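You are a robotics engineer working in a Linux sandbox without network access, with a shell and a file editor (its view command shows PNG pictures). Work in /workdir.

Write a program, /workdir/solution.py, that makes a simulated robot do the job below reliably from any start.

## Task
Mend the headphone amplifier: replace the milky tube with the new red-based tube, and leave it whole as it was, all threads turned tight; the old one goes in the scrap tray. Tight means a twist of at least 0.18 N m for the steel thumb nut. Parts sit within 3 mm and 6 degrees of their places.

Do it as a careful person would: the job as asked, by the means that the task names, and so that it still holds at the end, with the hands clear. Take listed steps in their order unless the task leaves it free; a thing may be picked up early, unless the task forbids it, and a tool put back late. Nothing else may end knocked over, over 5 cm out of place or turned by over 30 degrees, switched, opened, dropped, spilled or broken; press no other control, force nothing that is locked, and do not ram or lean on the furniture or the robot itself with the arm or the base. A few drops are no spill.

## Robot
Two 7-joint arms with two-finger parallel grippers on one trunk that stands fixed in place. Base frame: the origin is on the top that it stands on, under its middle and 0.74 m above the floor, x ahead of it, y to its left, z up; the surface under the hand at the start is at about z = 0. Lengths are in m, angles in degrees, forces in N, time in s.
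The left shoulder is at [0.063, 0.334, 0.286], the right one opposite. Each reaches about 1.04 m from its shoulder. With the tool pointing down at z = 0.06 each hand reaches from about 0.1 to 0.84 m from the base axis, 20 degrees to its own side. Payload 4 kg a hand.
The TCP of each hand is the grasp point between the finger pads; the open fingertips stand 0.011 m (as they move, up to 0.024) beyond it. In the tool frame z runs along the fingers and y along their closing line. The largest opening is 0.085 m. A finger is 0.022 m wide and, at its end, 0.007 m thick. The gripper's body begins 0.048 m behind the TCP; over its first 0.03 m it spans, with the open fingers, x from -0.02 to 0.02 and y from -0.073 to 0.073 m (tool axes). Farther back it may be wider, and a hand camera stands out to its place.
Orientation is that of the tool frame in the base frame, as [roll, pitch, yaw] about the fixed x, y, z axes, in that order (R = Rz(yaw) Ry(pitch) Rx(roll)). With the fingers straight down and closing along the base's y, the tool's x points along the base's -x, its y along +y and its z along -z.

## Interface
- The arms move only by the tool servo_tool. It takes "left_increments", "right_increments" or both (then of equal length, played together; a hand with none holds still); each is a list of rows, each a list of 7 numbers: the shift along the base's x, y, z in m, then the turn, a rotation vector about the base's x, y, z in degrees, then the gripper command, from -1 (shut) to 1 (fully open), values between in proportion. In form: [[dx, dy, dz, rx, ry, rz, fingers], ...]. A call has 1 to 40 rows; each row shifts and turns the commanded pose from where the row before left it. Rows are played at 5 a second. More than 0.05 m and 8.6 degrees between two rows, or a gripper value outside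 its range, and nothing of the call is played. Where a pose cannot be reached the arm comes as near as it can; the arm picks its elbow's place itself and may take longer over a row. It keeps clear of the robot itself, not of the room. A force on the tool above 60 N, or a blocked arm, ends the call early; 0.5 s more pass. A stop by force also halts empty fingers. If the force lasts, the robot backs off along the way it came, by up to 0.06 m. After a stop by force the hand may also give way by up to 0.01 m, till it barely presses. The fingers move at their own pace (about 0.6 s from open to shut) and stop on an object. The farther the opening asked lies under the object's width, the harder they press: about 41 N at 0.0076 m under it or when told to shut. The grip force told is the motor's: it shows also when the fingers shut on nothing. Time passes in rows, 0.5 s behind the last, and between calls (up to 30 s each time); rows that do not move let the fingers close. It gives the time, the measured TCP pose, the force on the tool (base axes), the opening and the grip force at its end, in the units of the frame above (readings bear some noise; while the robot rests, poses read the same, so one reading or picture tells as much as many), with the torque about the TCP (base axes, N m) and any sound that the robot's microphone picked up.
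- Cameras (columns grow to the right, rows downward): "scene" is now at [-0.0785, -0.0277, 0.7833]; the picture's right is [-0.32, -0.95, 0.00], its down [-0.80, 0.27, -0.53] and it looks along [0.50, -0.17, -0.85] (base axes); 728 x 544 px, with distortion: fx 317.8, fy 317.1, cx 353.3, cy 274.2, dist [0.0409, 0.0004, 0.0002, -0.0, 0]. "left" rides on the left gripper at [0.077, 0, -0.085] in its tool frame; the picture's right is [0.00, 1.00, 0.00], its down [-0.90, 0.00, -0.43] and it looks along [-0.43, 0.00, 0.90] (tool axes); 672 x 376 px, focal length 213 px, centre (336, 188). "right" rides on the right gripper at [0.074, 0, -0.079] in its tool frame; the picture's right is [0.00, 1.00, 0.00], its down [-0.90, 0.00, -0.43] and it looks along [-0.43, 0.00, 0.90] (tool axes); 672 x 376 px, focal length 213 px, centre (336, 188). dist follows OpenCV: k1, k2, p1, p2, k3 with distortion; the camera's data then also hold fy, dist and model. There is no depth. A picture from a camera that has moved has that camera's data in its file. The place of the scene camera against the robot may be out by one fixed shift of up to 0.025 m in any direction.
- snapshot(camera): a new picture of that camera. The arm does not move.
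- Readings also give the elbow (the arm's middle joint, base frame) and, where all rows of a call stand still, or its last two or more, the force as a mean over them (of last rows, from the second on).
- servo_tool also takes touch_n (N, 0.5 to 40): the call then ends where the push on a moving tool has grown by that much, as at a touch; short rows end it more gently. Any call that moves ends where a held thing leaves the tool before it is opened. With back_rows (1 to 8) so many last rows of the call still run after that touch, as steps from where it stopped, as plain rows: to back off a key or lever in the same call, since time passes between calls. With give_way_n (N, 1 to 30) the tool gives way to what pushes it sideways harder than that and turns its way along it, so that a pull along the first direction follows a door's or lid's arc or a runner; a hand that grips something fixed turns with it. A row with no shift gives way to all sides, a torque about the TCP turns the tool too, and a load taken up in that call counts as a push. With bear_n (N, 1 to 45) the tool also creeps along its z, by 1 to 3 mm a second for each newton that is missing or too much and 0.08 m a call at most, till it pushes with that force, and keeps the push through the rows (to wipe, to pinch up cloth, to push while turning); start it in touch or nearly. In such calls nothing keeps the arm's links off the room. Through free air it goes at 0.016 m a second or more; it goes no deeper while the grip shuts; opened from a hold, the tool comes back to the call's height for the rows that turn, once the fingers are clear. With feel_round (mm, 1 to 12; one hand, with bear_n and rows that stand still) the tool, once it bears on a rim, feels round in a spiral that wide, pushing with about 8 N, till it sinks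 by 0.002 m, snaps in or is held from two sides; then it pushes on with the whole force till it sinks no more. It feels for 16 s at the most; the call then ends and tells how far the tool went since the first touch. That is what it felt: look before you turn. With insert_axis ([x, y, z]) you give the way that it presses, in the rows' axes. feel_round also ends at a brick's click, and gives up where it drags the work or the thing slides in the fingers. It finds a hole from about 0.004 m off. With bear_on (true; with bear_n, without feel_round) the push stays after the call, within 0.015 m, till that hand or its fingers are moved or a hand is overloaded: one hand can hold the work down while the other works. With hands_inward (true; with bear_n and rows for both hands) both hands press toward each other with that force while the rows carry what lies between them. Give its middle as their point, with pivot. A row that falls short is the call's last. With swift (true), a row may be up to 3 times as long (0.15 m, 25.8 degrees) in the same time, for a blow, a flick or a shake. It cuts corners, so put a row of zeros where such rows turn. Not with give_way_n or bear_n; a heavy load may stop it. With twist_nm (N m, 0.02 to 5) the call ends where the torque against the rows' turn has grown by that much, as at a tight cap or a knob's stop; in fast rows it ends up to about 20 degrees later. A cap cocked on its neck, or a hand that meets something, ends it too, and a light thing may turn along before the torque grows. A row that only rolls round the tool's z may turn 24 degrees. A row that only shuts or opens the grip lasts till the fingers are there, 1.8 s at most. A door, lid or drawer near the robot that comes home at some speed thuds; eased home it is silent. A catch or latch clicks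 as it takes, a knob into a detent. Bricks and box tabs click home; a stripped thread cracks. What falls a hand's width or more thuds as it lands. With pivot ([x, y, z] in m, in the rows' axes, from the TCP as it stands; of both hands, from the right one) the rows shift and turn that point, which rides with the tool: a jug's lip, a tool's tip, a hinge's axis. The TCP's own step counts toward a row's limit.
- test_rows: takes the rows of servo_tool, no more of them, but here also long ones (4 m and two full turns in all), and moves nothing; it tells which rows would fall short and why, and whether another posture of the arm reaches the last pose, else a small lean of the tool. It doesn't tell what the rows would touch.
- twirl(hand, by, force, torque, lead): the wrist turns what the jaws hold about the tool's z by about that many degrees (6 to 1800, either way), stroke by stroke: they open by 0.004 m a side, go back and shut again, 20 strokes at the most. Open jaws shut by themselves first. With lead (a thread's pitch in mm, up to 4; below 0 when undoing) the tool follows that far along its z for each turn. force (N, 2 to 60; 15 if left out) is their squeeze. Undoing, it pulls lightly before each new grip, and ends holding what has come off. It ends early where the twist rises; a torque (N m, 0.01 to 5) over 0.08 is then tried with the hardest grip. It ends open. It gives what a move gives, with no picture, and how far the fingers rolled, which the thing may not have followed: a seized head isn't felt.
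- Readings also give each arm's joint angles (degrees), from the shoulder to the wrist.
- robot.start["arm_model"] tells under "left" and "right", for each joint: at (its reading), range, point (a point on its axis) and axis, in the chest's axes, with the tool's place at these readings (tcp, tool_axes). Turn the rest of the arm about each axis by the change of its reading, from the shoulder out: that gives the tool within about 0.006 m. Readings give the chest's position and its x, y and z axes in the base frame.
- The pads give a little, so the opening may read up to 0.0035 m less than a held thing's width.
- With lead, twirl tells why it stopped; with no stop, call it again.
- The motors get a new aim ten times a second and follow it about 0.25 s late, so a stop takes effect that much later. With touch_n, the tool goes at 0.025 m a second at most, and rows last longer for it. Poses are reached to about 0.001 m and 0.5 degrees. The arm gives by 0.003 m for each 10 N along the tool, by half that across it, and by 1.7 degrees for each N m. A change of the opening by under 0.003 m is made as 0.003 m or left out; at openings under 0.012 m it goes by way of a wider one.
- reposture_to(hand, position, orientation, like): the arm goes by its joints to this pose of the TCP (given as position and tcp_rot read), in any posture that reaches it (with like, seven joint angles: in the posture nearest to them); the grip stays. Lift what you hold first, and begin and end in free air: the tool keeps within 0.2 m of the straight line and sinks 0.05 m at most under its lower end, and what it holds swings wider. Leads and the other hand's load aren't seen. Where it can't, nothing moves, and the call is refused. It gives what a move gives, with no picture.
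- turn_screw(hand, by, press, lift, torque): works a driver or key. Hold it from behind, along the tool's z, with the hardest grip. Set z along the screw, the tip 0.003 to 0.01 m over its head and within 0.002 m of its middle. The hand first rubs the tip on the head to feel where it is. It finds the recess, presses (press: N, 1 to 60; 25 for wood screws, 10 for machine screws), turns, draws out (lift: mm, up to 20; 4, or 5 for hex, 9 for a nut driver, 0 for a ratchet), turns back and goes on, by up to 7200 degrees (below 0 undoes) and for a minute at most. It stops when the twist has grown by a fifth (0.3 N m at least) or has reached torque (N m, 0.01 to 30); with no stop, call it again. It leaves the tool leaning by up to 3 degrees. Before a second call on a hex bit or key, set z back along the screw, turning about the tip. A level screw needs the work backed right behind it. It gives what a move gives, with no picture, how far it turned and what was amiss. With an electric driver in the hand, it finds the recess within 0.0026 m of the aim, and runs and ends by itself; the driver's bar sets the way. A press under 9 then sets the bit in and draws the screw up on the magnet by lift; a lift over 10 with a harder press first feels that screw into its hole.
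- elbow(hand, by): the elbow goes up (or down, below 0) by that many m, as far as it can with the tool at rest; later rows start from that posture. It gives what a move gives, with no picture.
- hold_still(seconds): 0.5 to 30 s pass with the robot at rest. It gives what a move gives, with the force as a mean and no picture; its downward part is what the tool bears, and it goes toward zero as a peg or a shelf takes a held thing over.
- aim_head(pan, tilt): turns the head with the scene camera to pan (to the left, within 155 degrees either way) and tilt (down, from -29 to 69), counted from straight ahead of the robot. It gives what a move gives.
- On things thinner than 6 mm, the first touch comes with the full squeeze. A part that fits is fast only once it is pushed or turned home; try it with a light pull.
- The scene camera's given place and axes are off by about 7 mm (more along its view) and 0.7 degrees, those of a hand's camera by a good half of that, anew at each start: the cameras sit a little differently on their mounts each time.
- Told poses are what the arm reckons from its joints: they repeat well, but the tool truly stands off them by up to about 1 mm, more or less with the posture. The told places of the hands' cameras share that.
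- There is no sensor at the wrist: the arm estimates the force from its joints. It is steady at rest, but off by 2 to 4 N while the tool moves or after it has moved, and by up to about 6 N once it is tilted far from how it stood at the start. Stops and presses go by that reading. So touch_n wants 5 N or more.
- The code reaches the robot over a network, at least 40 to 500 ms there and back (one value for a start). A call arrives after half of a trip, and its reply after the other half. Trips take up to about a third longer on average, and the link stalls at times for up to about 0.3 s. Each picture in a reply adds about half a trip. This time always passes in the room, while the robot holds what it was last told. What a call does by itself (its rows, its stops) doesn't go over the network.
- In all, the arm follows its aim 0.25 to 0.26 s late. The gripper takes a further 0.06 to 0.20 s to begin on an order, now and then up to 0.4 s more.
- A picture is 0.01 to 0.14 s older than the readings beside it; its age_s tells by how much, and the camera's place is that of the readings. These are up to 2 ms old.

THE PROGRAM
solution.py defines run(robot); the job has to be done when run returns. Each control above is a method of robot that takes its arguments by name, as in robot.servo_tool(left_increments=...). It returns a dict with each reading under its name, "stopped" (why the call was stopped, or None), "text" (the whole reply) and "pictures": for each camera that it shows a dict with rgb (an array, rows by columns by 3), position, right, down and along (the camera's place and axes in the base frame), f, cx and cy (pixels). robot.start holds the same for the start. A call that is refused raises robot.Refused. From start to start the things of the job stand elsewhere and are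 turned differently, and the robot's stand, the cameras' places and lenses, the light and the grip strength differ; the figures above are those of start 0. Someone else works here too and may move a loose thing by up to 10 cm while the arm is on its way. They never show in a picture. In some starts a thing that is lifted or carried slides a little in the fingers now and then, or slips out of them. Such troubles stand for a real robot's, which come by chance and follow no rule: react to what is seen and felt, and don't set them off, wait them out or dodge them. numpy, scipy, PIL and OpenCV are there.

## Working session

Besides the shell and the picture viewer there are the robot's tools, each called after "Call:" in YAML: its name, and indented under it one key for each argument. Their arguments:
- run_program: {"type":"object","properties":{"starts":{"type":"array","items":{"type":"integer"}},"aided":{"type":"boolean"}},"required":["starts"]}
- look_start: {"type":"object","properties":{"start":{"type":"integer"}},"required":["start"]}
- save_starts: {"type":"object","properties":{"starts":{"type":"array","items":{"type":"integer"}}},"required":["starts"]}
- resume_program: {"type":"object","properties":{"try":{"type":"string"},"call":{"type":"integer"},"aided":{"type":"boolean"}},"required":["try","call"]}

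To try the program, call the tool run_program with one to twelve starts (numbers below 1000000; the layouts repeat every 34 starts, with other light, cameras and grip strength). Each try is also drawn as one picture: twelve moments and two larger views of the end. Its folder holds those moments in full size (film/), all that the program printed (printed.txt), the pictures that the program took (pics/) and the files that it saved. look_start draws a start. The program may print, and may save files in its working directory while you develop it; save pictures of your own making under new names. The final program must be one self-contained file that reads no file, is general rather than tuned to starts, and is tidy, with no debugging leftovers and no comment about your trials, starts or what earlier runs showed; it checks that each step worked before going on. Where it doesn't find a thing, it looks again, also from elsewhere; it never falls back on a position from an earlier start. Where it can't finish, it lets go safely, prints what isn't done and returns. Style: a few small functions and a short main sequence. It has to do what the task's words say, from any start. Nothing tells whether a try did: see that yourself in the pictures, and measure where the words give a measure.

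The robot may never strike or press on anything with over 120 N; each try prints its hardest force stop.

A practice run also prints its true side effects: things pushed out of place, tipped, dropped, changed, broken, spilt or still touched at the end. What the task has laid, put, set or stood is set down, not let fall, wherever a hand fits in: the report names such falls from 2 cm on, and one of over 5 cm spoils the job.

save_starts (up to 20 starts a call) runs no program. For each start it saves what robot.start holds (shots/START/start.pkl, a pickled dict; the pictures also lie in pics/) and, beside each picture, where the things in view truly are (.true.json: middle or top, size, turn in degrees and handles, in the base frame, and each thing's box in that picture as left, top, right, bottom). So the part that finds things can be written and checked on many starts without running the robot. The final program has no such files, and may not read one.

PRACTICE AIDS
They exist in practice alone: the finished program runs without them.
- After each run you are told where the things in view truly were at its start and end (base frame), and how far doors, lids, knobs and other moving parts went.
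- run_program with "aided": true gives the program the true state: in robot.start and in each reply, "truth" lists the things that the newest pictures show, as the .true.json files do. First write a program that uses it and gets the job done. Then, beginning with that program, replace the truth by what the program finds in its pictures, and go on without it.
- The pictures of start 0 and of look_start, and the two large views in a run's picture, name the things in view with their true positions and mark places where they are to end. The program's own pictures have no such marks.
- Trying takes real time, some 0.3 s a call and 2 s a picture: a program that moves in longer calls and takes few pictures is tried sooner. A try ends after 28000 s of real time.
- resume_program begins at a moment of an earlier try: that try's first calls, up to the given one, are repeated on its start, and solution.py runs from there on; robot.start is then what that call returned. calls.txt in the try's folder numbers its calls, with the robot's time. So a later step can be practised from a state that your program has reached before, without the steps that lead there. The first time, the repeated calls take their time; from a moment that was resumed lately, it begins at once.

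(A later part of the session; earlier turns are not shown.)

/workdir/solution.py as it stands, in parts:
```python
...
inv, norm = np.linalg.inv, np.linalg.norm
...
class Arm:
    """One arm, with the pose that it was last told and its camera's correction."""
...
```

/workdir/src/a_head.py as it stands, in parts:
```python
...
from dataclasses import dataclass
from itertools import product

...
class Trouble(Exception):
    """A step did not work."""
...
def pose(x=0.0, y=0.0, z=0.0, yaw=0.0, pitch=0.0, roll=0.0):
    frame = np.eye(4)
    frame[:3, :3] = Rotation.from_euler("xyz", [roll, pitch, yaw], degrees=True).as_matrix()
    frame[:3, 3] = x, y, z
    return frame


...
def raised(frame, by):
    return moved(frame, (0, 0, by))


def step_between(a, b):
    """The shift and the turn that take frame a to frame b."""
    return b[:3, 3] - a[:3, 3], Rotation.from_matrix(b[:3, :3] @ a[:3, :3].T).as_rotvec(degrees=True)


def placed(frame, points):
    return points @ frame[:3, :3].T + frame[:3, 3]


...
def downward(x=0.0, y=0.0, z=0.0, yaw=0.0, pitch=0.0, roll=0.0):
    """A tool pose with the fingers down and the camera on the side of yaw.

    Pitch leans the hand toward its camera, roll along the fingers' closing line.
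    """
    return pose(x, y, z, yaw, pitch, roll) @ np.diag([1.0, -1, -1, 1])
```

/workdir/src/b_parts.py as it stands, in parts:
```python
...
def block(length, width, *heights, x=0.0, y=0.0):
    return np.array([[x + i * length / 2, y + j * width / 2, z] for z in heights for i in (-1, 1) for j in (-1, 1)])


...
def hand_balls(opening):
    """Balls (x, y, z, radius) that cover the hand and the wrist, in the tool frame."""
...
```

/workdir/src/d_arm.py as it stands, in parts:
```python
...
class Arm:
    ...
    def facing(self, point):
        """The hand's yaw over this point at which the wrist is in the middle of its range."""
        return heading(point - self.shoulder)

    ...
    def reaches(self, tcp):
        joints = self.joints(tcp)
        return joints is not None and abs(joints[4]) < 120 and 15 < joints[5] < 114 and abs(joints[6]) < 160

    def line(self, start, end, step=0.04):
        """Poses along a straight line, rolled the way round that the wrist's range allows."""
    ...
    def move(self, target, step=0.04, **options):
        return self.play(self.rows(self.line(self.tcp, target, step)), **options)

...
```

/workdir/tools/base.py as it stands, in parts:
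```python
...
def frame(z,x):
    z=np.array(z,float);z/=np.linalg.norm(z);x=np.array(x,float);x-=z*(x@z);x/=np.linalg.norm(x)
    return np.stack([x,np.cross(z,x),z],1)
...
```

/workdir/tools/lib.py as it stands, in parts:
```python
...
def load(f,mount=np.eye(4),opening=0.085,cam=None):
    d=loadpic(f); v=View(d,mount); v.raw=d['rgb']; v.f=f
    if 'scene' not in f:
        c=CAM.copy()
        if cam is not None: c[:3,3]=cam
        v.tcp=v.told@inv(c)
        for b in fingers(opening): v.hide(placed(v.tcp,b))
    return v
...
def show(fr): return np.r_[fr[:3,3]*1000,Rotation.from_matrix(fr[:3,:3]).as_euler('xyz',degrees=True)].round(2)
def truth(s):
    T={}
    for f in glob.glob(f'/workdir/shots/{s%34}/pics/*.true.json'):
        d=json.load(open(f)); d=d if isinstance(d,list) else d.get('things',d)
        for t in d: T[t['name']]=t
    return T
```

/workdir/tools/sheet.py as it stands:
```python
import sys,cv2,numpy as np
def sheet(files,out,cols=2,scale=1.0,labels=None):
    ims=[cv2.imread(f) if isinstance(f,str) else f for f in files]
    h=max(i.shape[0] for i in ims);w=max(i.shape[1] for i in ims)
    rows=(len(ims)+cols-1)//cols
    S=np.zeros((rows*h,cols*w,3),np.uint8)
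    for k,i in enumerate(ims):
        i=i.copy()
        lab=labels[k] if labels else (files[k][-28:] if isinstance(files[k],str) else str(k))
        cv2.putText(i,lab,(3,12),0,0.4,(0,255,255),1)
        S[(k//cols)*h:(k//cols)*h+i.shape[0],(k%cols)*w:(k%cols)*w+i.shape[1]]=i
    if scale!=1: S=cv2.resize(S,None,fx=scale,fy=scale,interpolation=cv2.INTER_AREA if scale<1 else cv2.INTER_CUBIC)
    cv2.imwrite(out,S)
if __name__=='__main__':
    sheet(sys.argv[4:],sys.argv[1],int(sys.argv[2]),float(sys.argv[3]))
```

View /workdir/view/a.png

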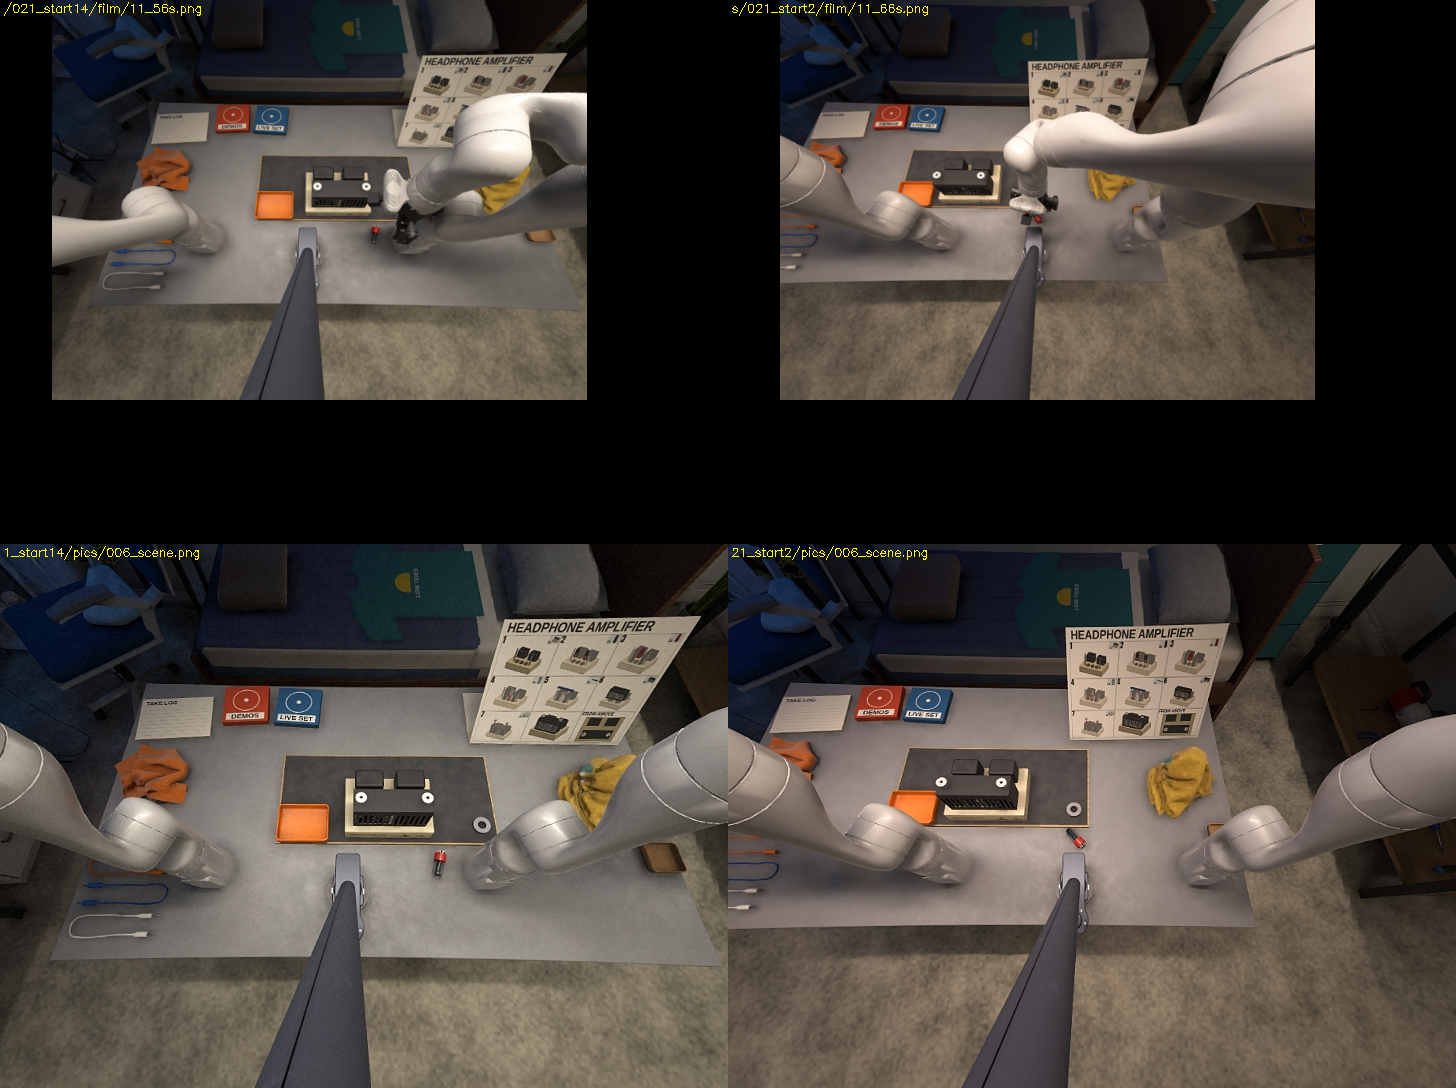

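```bash
cd /workdir && cat > src/e_bench.py <<'E'


# ---------------------------------------------------------------- the bench

@dataclass(eq=False)
class Part:
    """A thing on the bench. Its frame lies in the middle of its foot."""

    name: str
    shapes: list
    size: tuple
    grip: float = 0.0
    seat: np.ndarray = None
    frame: np.ndarray = None
    seated: bool = False

    @property
    def round(self):
        return self.size[0] == self.size[1]

    @property
    def upright(self):
        return self.frame[2, 2] > 0.8

    @property
    def open(self):
        return self.size[1] + 0.018

    @property
    def shut(self):
        return self.size[1] - 0.008

    def balls(self, frame):
        """Points all over the part's box, as balls without a radius."""
        length, width, height = self.size
        points = np.vstack([block(length * k, width, 0, height) for k in (0.2, 0.6, 1)])
        return np.c_[placed(frame, points), np.zeros(len(points))]


def boxes(frame, *entries):
    return [(frame @ pose(x, y), size) for x, y, *size in entries]


def gap(balls, solids):
    """The least distance between the balls and the boxes."""
    frames, sizes = inv([frame for frame, _ in solids]), np.array([size for _, size in solids])[:, None]
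    local = np.einsum("bij,nj->bni", frames[:, :3, :3], balls[:, :3]) + frames[:, None, :3, 3]
    beyond = abs(local - sizes * [0, 0, 0.5]) - sizes / 2 - [0.003, 0.003, 0]
    return (norm(np.maximum(beyond, 0), axis=2) + np.minimum(beyond.max(2), 0) - balls[:, 3]).min()


class Bench:
    """Where everything is, as far as it has been seen, and the ways that keep clear of it."""

    def __init__(self, robot):
        self.robot = robot
        self.arms = [Arm(robot, side) for side in ("left", "right")]
        self.arm = self.board = None
        self.amp = Part("amplifier", CHASSIS, (0.22, 0.148, 0.06))
        self.tray = Part("scrap tray", TRAY, (0.13, 0.10, 0.025))
        self.nuts = [Part(f"{side} thumb nut", NUT, (0.026, 0.026, 0.015), 0.026, pose(x, 0, 0.151), seated=True)
                     for side, x in (("left", -POST), ("right", POST))]
        self.cage = Part("cage", CAGE, (0.178, 0.056, 0.092), 0.086, pose(z=0.059), seated=True)
        self.bar = Part("retainer bar", BAR, (0.162, 0.018, 0.008), 0.025, pose(z=0.138), seated=True)
        self.shield = Part("shield", SHIELD, (0.038, 0.038, 0.076), 0.073, pose(z=0.059), seated=True)
        self.old = Part("milky tube", TUBE, (0.026, 0.026, 0.071), 0.062, pose(z=0.060), seated=True)
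        self.new = Part("new tube", TUBE, (0.026, 0.026, 0.071), 0.062, pose(z=0.060))
        self.parts = [self.tray, *self.nuts, self.cage, self.bar, self.shield, self.old, self.new]
        self.spots = {}

    def update(self, part, frame):
        part.frame = frame
        for other in self.parts:
            if other.seated:
                other.frame = self.amp.frame @ other.seat

    def floor(self, points):
        """The height of the board or the table under the points."""
        return BOARD_TOP * (abs(placed(inv(self.board), points)[..., :2] - [0, 0.077]) < [0.29, 0.135]).all(-1)

    def things(self, *ignored):
        """Boxes round the parts, the output tubes, the posts, the grey ring, the chassis and the transformers."""
        solids = [(part.frame, part.size) for part in self.parts if part.frame is not None and part not in ignored]
        solids += boxes(self.amp.frame, *[(x, 0, 0.03, 0.03, 0.131) for x in (-0.042, 0.042)],
                        *[(x, 0, 0.01, 0.01, 0.159) for x in (-POST, POST)])
        solids += boxes(self.board, (0.248, -0.013, 0.044, 0.044, 0.022))
        if self.amp not in ignored:
            solids += boxes(self.amp.frame, (0, 0.033, *self.amp.size), (0, 0.078, 0.17, 0.047, 0.115))
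        return solids

    def solids(self, *ignored):
        """The things, the board, the space behind it where the leaflet stands, and the robot's own feet and mast."""
        return (self.things(*ignored) + boxes(self.board, (0, 0.077, 0.575, 0.265, BOARD_TOP), (0.35, 0.4, 0.55, 0.3, 0.27))
                + boxes(pose(), (-0.04, 0, 0.14, 0.05, 0.12), (-0.08, 0, 0.12, 0.05, 0.8),
                        *[(*arm.shoulder[:2], 0.09, 0.09, 0.33) for arm in self.arms]))

    def fits(self, arm, tcp, opening, *ignored):
        """Whether the arm reaches the pose and its hand has room there, open or shut."""
        balls = np.vstack([hand_balls(opening), hand_balls(max(opening - 0.018, 0))[16:17]])
        balls[:, :3] = placed(tcp, balls[:, :3])
        return (balls[:, 2] - balls[:, 3]).min() > 0.001 and arm.reaches(tcp) and gap(balls, self.solids(*ignored)) > 0.0005

    def route(self, arm, start, end, load=None, grip=None):
        """The corners of a free way up, across and down; None if there is none."""
        height = max(0.18 + max(0.04, load.grip if load else 0), start[2, 3], end[2, 3])
        first, last = raised(start, height - start[2, 3]), raised(end, height - end[2, 3])
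        middle = self.amp.frame[:3, 3]
        for via in ([], [downward(*middle[:2], height, arm.facing(middle))]):
            corners = [first, *via, last]
            poses = [tcp for a, b in zip(corners, corners[1:]) for tcp in arm.line(a, b)[::-2]]
            if all(self.fits(arm, tcp, arm.opening, load)
                   and (not load or gap(load.balls(tcp @ inv(grip)), self.solids(load)) > 0.004) for tcp in poses):
                return [*corners, end]
        return None

    def travel(self, arm, end, load=None, grip=None):
        corners = self.route(arm, arm.tcp, end, load, grip)
        if corners is None:
            raise Trouble(f"the {arm.side} hand has no free way")
        for corner in corners:
            shift, turn = step_between(arm.tcp, corner)
            if norm(shift) > 0.002 or norm(turn) > 1:
                arm.move(corner)

    def free_spots(self, part):
        """Frames on the mat with room round the part, the outermost first."""
        taken = self.things(part) + [(spot, other.size) for other, spot in self.spots.items() if other is not part]
        places = sorted(product(np.arange(-0.255, 0.26, 0.015), np.arange(-0.025, 0.19, 0.015)), key=lambda xy: -norm(xy))
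        for (x, y), yaw in product(places, [0] if part.round else [0, 90]):
            inside = (abs(part.balls(pose(x, y, 0, yaw))[:, :2] - [0, 0.077]) < [0.28, 0.125]).all()
            spot = self.board @ pose(x, y, BOARD_TOP, yaw)
            if inside and gap(part.balls(spot), taken) > 0.022:
                yield spot
E
cat > /tmp/t1.py <<'E'
exec(open('/workdir/tools/lib.py').read())
import pickle
class R:
    def __init__(s,k): s.start=pickle.load(open(f'/workdir/shots/{k}/start.pkl','rb'))
def mk(k):
    T=truth(k); b=Bench(R(k)); c=T['tube cage']; b.board=pose(*c['centre'][:2],0,c['yaw']); b.update(b.amp,b.board)
    b.tray.frame=b.board@pose(-0.218,-0.008,0.01)
    b.arm=min(b.arms,key=lambda a:abs(norm((b.board[:3,3]-a.shoulder)[:2])-0.44)); return b,T
def draw_map(b,extra=[]):
    im=np.full((420,760,3),255,np.uint8); f=lambda p:(placed(inv(b.board),p)[:,:2]*[1000,-1000]+[380,280]).astype(np.int32)
    for fr,s in b.solids()+extra:
        cv2.polylines(im,[cv2.convexHull(f(placed(fr,block(*s[:2],0,s[2]))))],True,(0,0,0) if s[2]>0.011 else (200,0,0))
    for x in np.arange(-0.37,0.38,0.01):
        for y in np.arange(-0.13,0.28,0.01):
            p=placed(b.board,np.array([x,y,0.266]))
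            if b.arm.reaches(downward(*p,b.arm.facing(p))): cv2.circle(im,tuple(f(p[None])[0].tolist()),1,(0,200,0))
    return im
if __name__=='__main__':
  ims=[]
  for k in (0,1,2):
    b,T=mk(k); arm=b.arm
    def spot(part):
        for sp in b.free_spots(part):
            for yaw in (range(0,360,30) if part.round else (0,180)):
                t=sp@downward(z=part.grip,yaw=yaw)
                if b.fits(arm,t,part.open,part) and arm.reaches(raised(t,0.18)): return sp
    t=time.time(); b.spots[b.cage]=spot(b.cage)
    for p in (b.new,*b.nuts,b.cage,b.bar,b.shield):
        s=spot(p); print(k,p.name,None if s is None else show(inv(b.board)@s),round(time.time()-t,2))
        if s is not None: p.seated=False; p.frame=s
    ims.append(draw_map(b))
  sheet(ims,'/workdir/view/a.png',2)
E
python3 /tmp/t1.py
```

```text
0 new tube [255. 185.  10.   0.   0.   0.] 0.04
0 left thumb nut [255. 125.  10.   0.   0.   0.] 0.05
0 right thumb nut [-255.   95.   10.    0.    0.    0.] 0.07
0 cage [-180.  170.   10.    0.    0.    0.] 0.09
0 retainer bar [180.  80.  10.   0.   0.  90.] 0.18
0 shield [255.  65.  10.   0.   0.   0.] 0.19
1 new tube [-255.   95.   10.    0.    0.    0.] 0.11
1 left thumb nut [180. 185.  10.   0.   0.   0.] 0.43
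1 right thumb nut [210. 125.  10.   0.   0.   0.] 0.64
1 cage [-180.  170.   10.    0.    0.    0.] 0.66
1 retainer bar [ 45. 185.  10.   0.   0.   0.] 0.75
1 shield [210.  65.  10.   0.   0.   0.] 0.82
2 new tube [255. 185.  10.   0.   0.   0.] 0.08
2 left thumb nut [255. 125.  10.   0.   0.   0.] 0.1
2 right thumb nut [255.  65.  10.   0.   0.   0.] 0.15
2 cage [105. 170.  10.   0.   0.   0.] 0.21
2 retainer bar [180.  35.  10.   0.   0.  90.] 0.31
2 shield None 0.62
```

View /workdir/view/a.png

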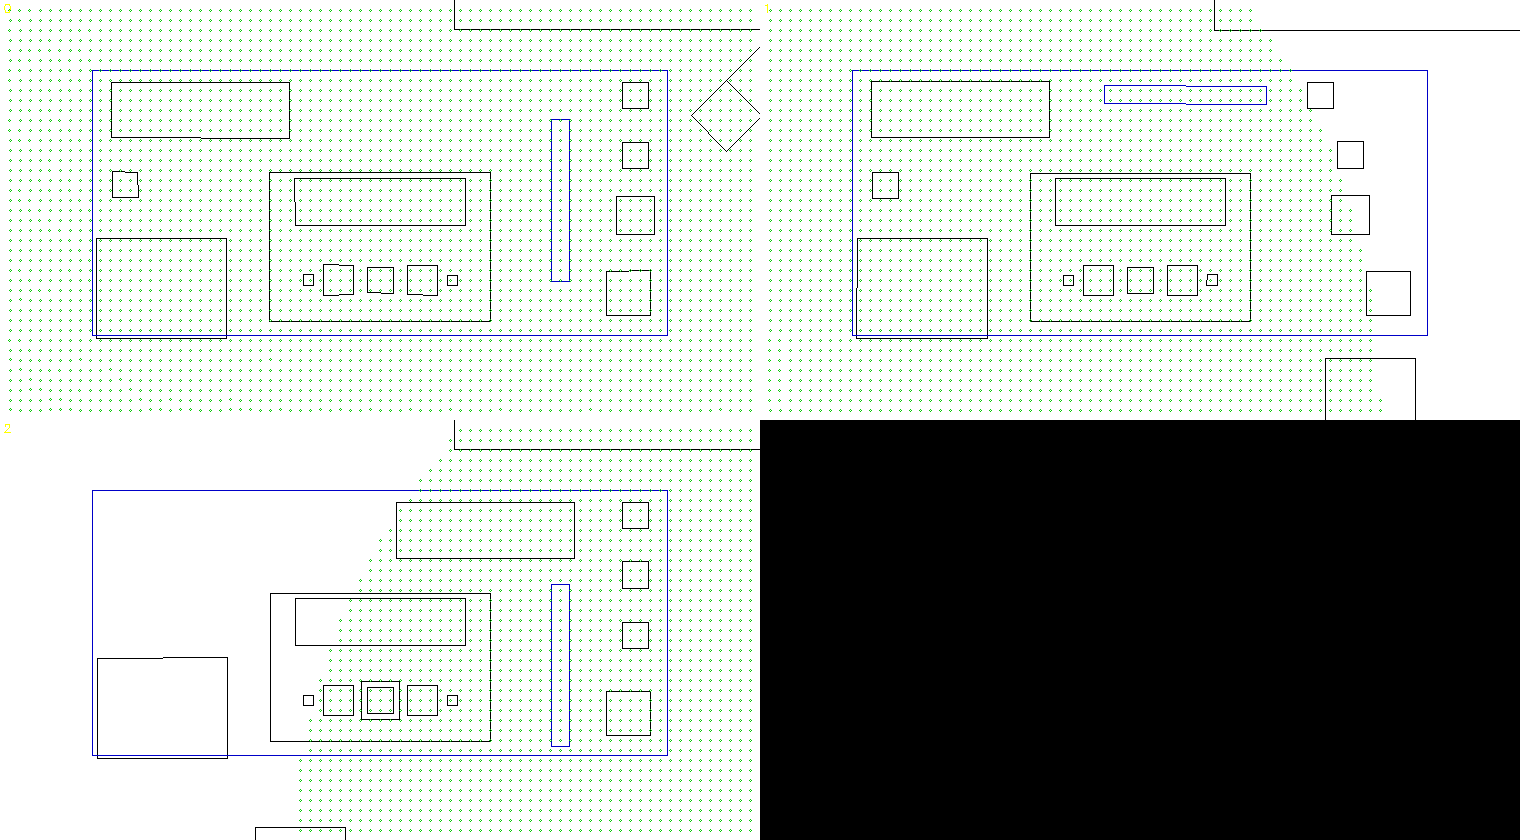

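```bash
cd /workdir && python3 - <<'E'
s=open('src/e_bench.py').read()
s=s[:s.index('    def free_spots')]+'''    def free_spots(self, part):
        """Frames on the mat with room round the part: the one kept for it, then the handiest first."""
        taken = self.things(part) + [(spot, other.size) for other, spot in self.spots.items() if other is not part]
        shoulder = placed(inv(self.board), self.arm.shoulder)[:2]
        places = sorted(product(np.arange(-0.26, 0.265, 0.01), np.arange(-0.03, 0.195, 0.01)),
                        key=lambda place: abs(norm(place - shoulder) - 0.35))
        spots = (self.board @ pose(x, y, BOARD_TOP, yaw) for (x, y), yaw in product(places, [0] if part.round else [0, 90]))
        for spot in chain([self.spots[part]] if part in self.spots else [], spots):
            balls = part.balls(spot)
            if (abs(placed(inv(self.board), balls[:, :3])[:, :2] - [0, 0.077]) < [0.278, 0.123]).all() and gap(balls, taken) > GAP:
                yield spot
'''
open('src/e_bench.py','w').write(s)
s=open('src/a_head.py').read().replace("import product","import chain, product"); open('src/a_head.py','w').write(s)
s=open('/tmp/t1.py').read()
s=s.replace("t=time.time(); b.spots[b.cage]=spot(b.cage)","t=time.time()\n    for p in (b.cage,b.bar,b.shield): b.spots[p]=spot(p)").replace("  for k in (0,1,2):","  for GAP,k in product((0.02,0.014),(0,1,2)):").replace("sheet(ims,'/workdir/view/a.png',2)","sheet(ims,'/workdir/view/a.png',3,0.8)")
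open('/tmp/t1.py','w').write(s)
E
python3 /tmp/t1.py
```

```text
0 new tube [-150.   90.   10.    0.    0.    0.] 0.16
0 left thumb nut [-200.   90.   10.    0.    0.    0.] 0.28
0 right thumb nut [260. 120.  10.   0.   0.   0.] 0.43
0 cage [170.  50.  10.   0.   0.  90.] 0.44
0 retainer bar [-190.  140.   10.    0.    0.    0.] 0.44
0 shield [250.  60.  10.   0.   0.   0.] 0.45
1 new tube [-150.   90.   10.    0.    0.    0.] 0.6
1 left thumb nut [-200.   90.   10.    0.    0.    0.] 0.68
1 right thumb nut [150.  80.  10.   0.   0.   0.] 1.02
1 cage [-180.  160.   10.    0.    0.    0.] 1.02
1 retainer bar [ 20. 180.  10.   0.   0.   0.] 1.03
1 shield [160. -10.  10.   0.   0.   0.] 1.04
2 new tube [260. 120.  10.   0.   0.   0.] 0.38
2 left thumb nut [260. 170.  10.   0.   0.   0.] 0.44
2 right thumb nut [210. 180.  10.   0.   0.   0.] 0.53
2 cage [170.  50.  10.   0.   0.  90.] 0.53
2 retainer bar [ 50. 180.  10.   0.   0.   0.] 0.54
2 shield [250.  60.  10.   0.   0.   0.] 0.55
0 new tube [240.  50.  10.   0.   0.   0.] 0.15
0 left thumb nut [-230.  180.   10.    0.    0.    0.] 0.17
0 right thumb nut [-200.  100.   10.    0.    0.    0.] 0.26
0 cage [180.  50.  10.   0.   0.  90.] 0.26
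0 retainer bar [-170.  140.   10.    0.    0.    0.] 0.37
0 shield [-150.   90.   10.    0.    0.    0.] 0.38
1 new tube [-200.  100.   10.    0.    0.    0.] 0.41
1 left thumb nut [160.   0.  10.   0.   0.   0.] 1.09
1 right thumb nut [120. 140.  10.   0.   0.   0.] 1.64
1 cage [-180.  160.   10.    0.    0.    0.] 1.64
1 retainer bar [ 20. 180.  10.   0.   0.   0.] 1.95
1 shield [-150.   90.   10.    0.    0.    0.] 1.96
2 new tube [160. 170.  10.   0.   0.   0.] 0.25
2 left thumb nut [110. 170.  10.   0.   0.   0.] 0.46
2 right thumb nut [ 60. 180.  10.   0.   0.   0.] 0.71
2 cage [180.  50.  10.   0.   0.  90.] 0.72
2 retainer bar None 1.22
2 shield [210. 180.  10.   0.   0.   0.] 1.24
```

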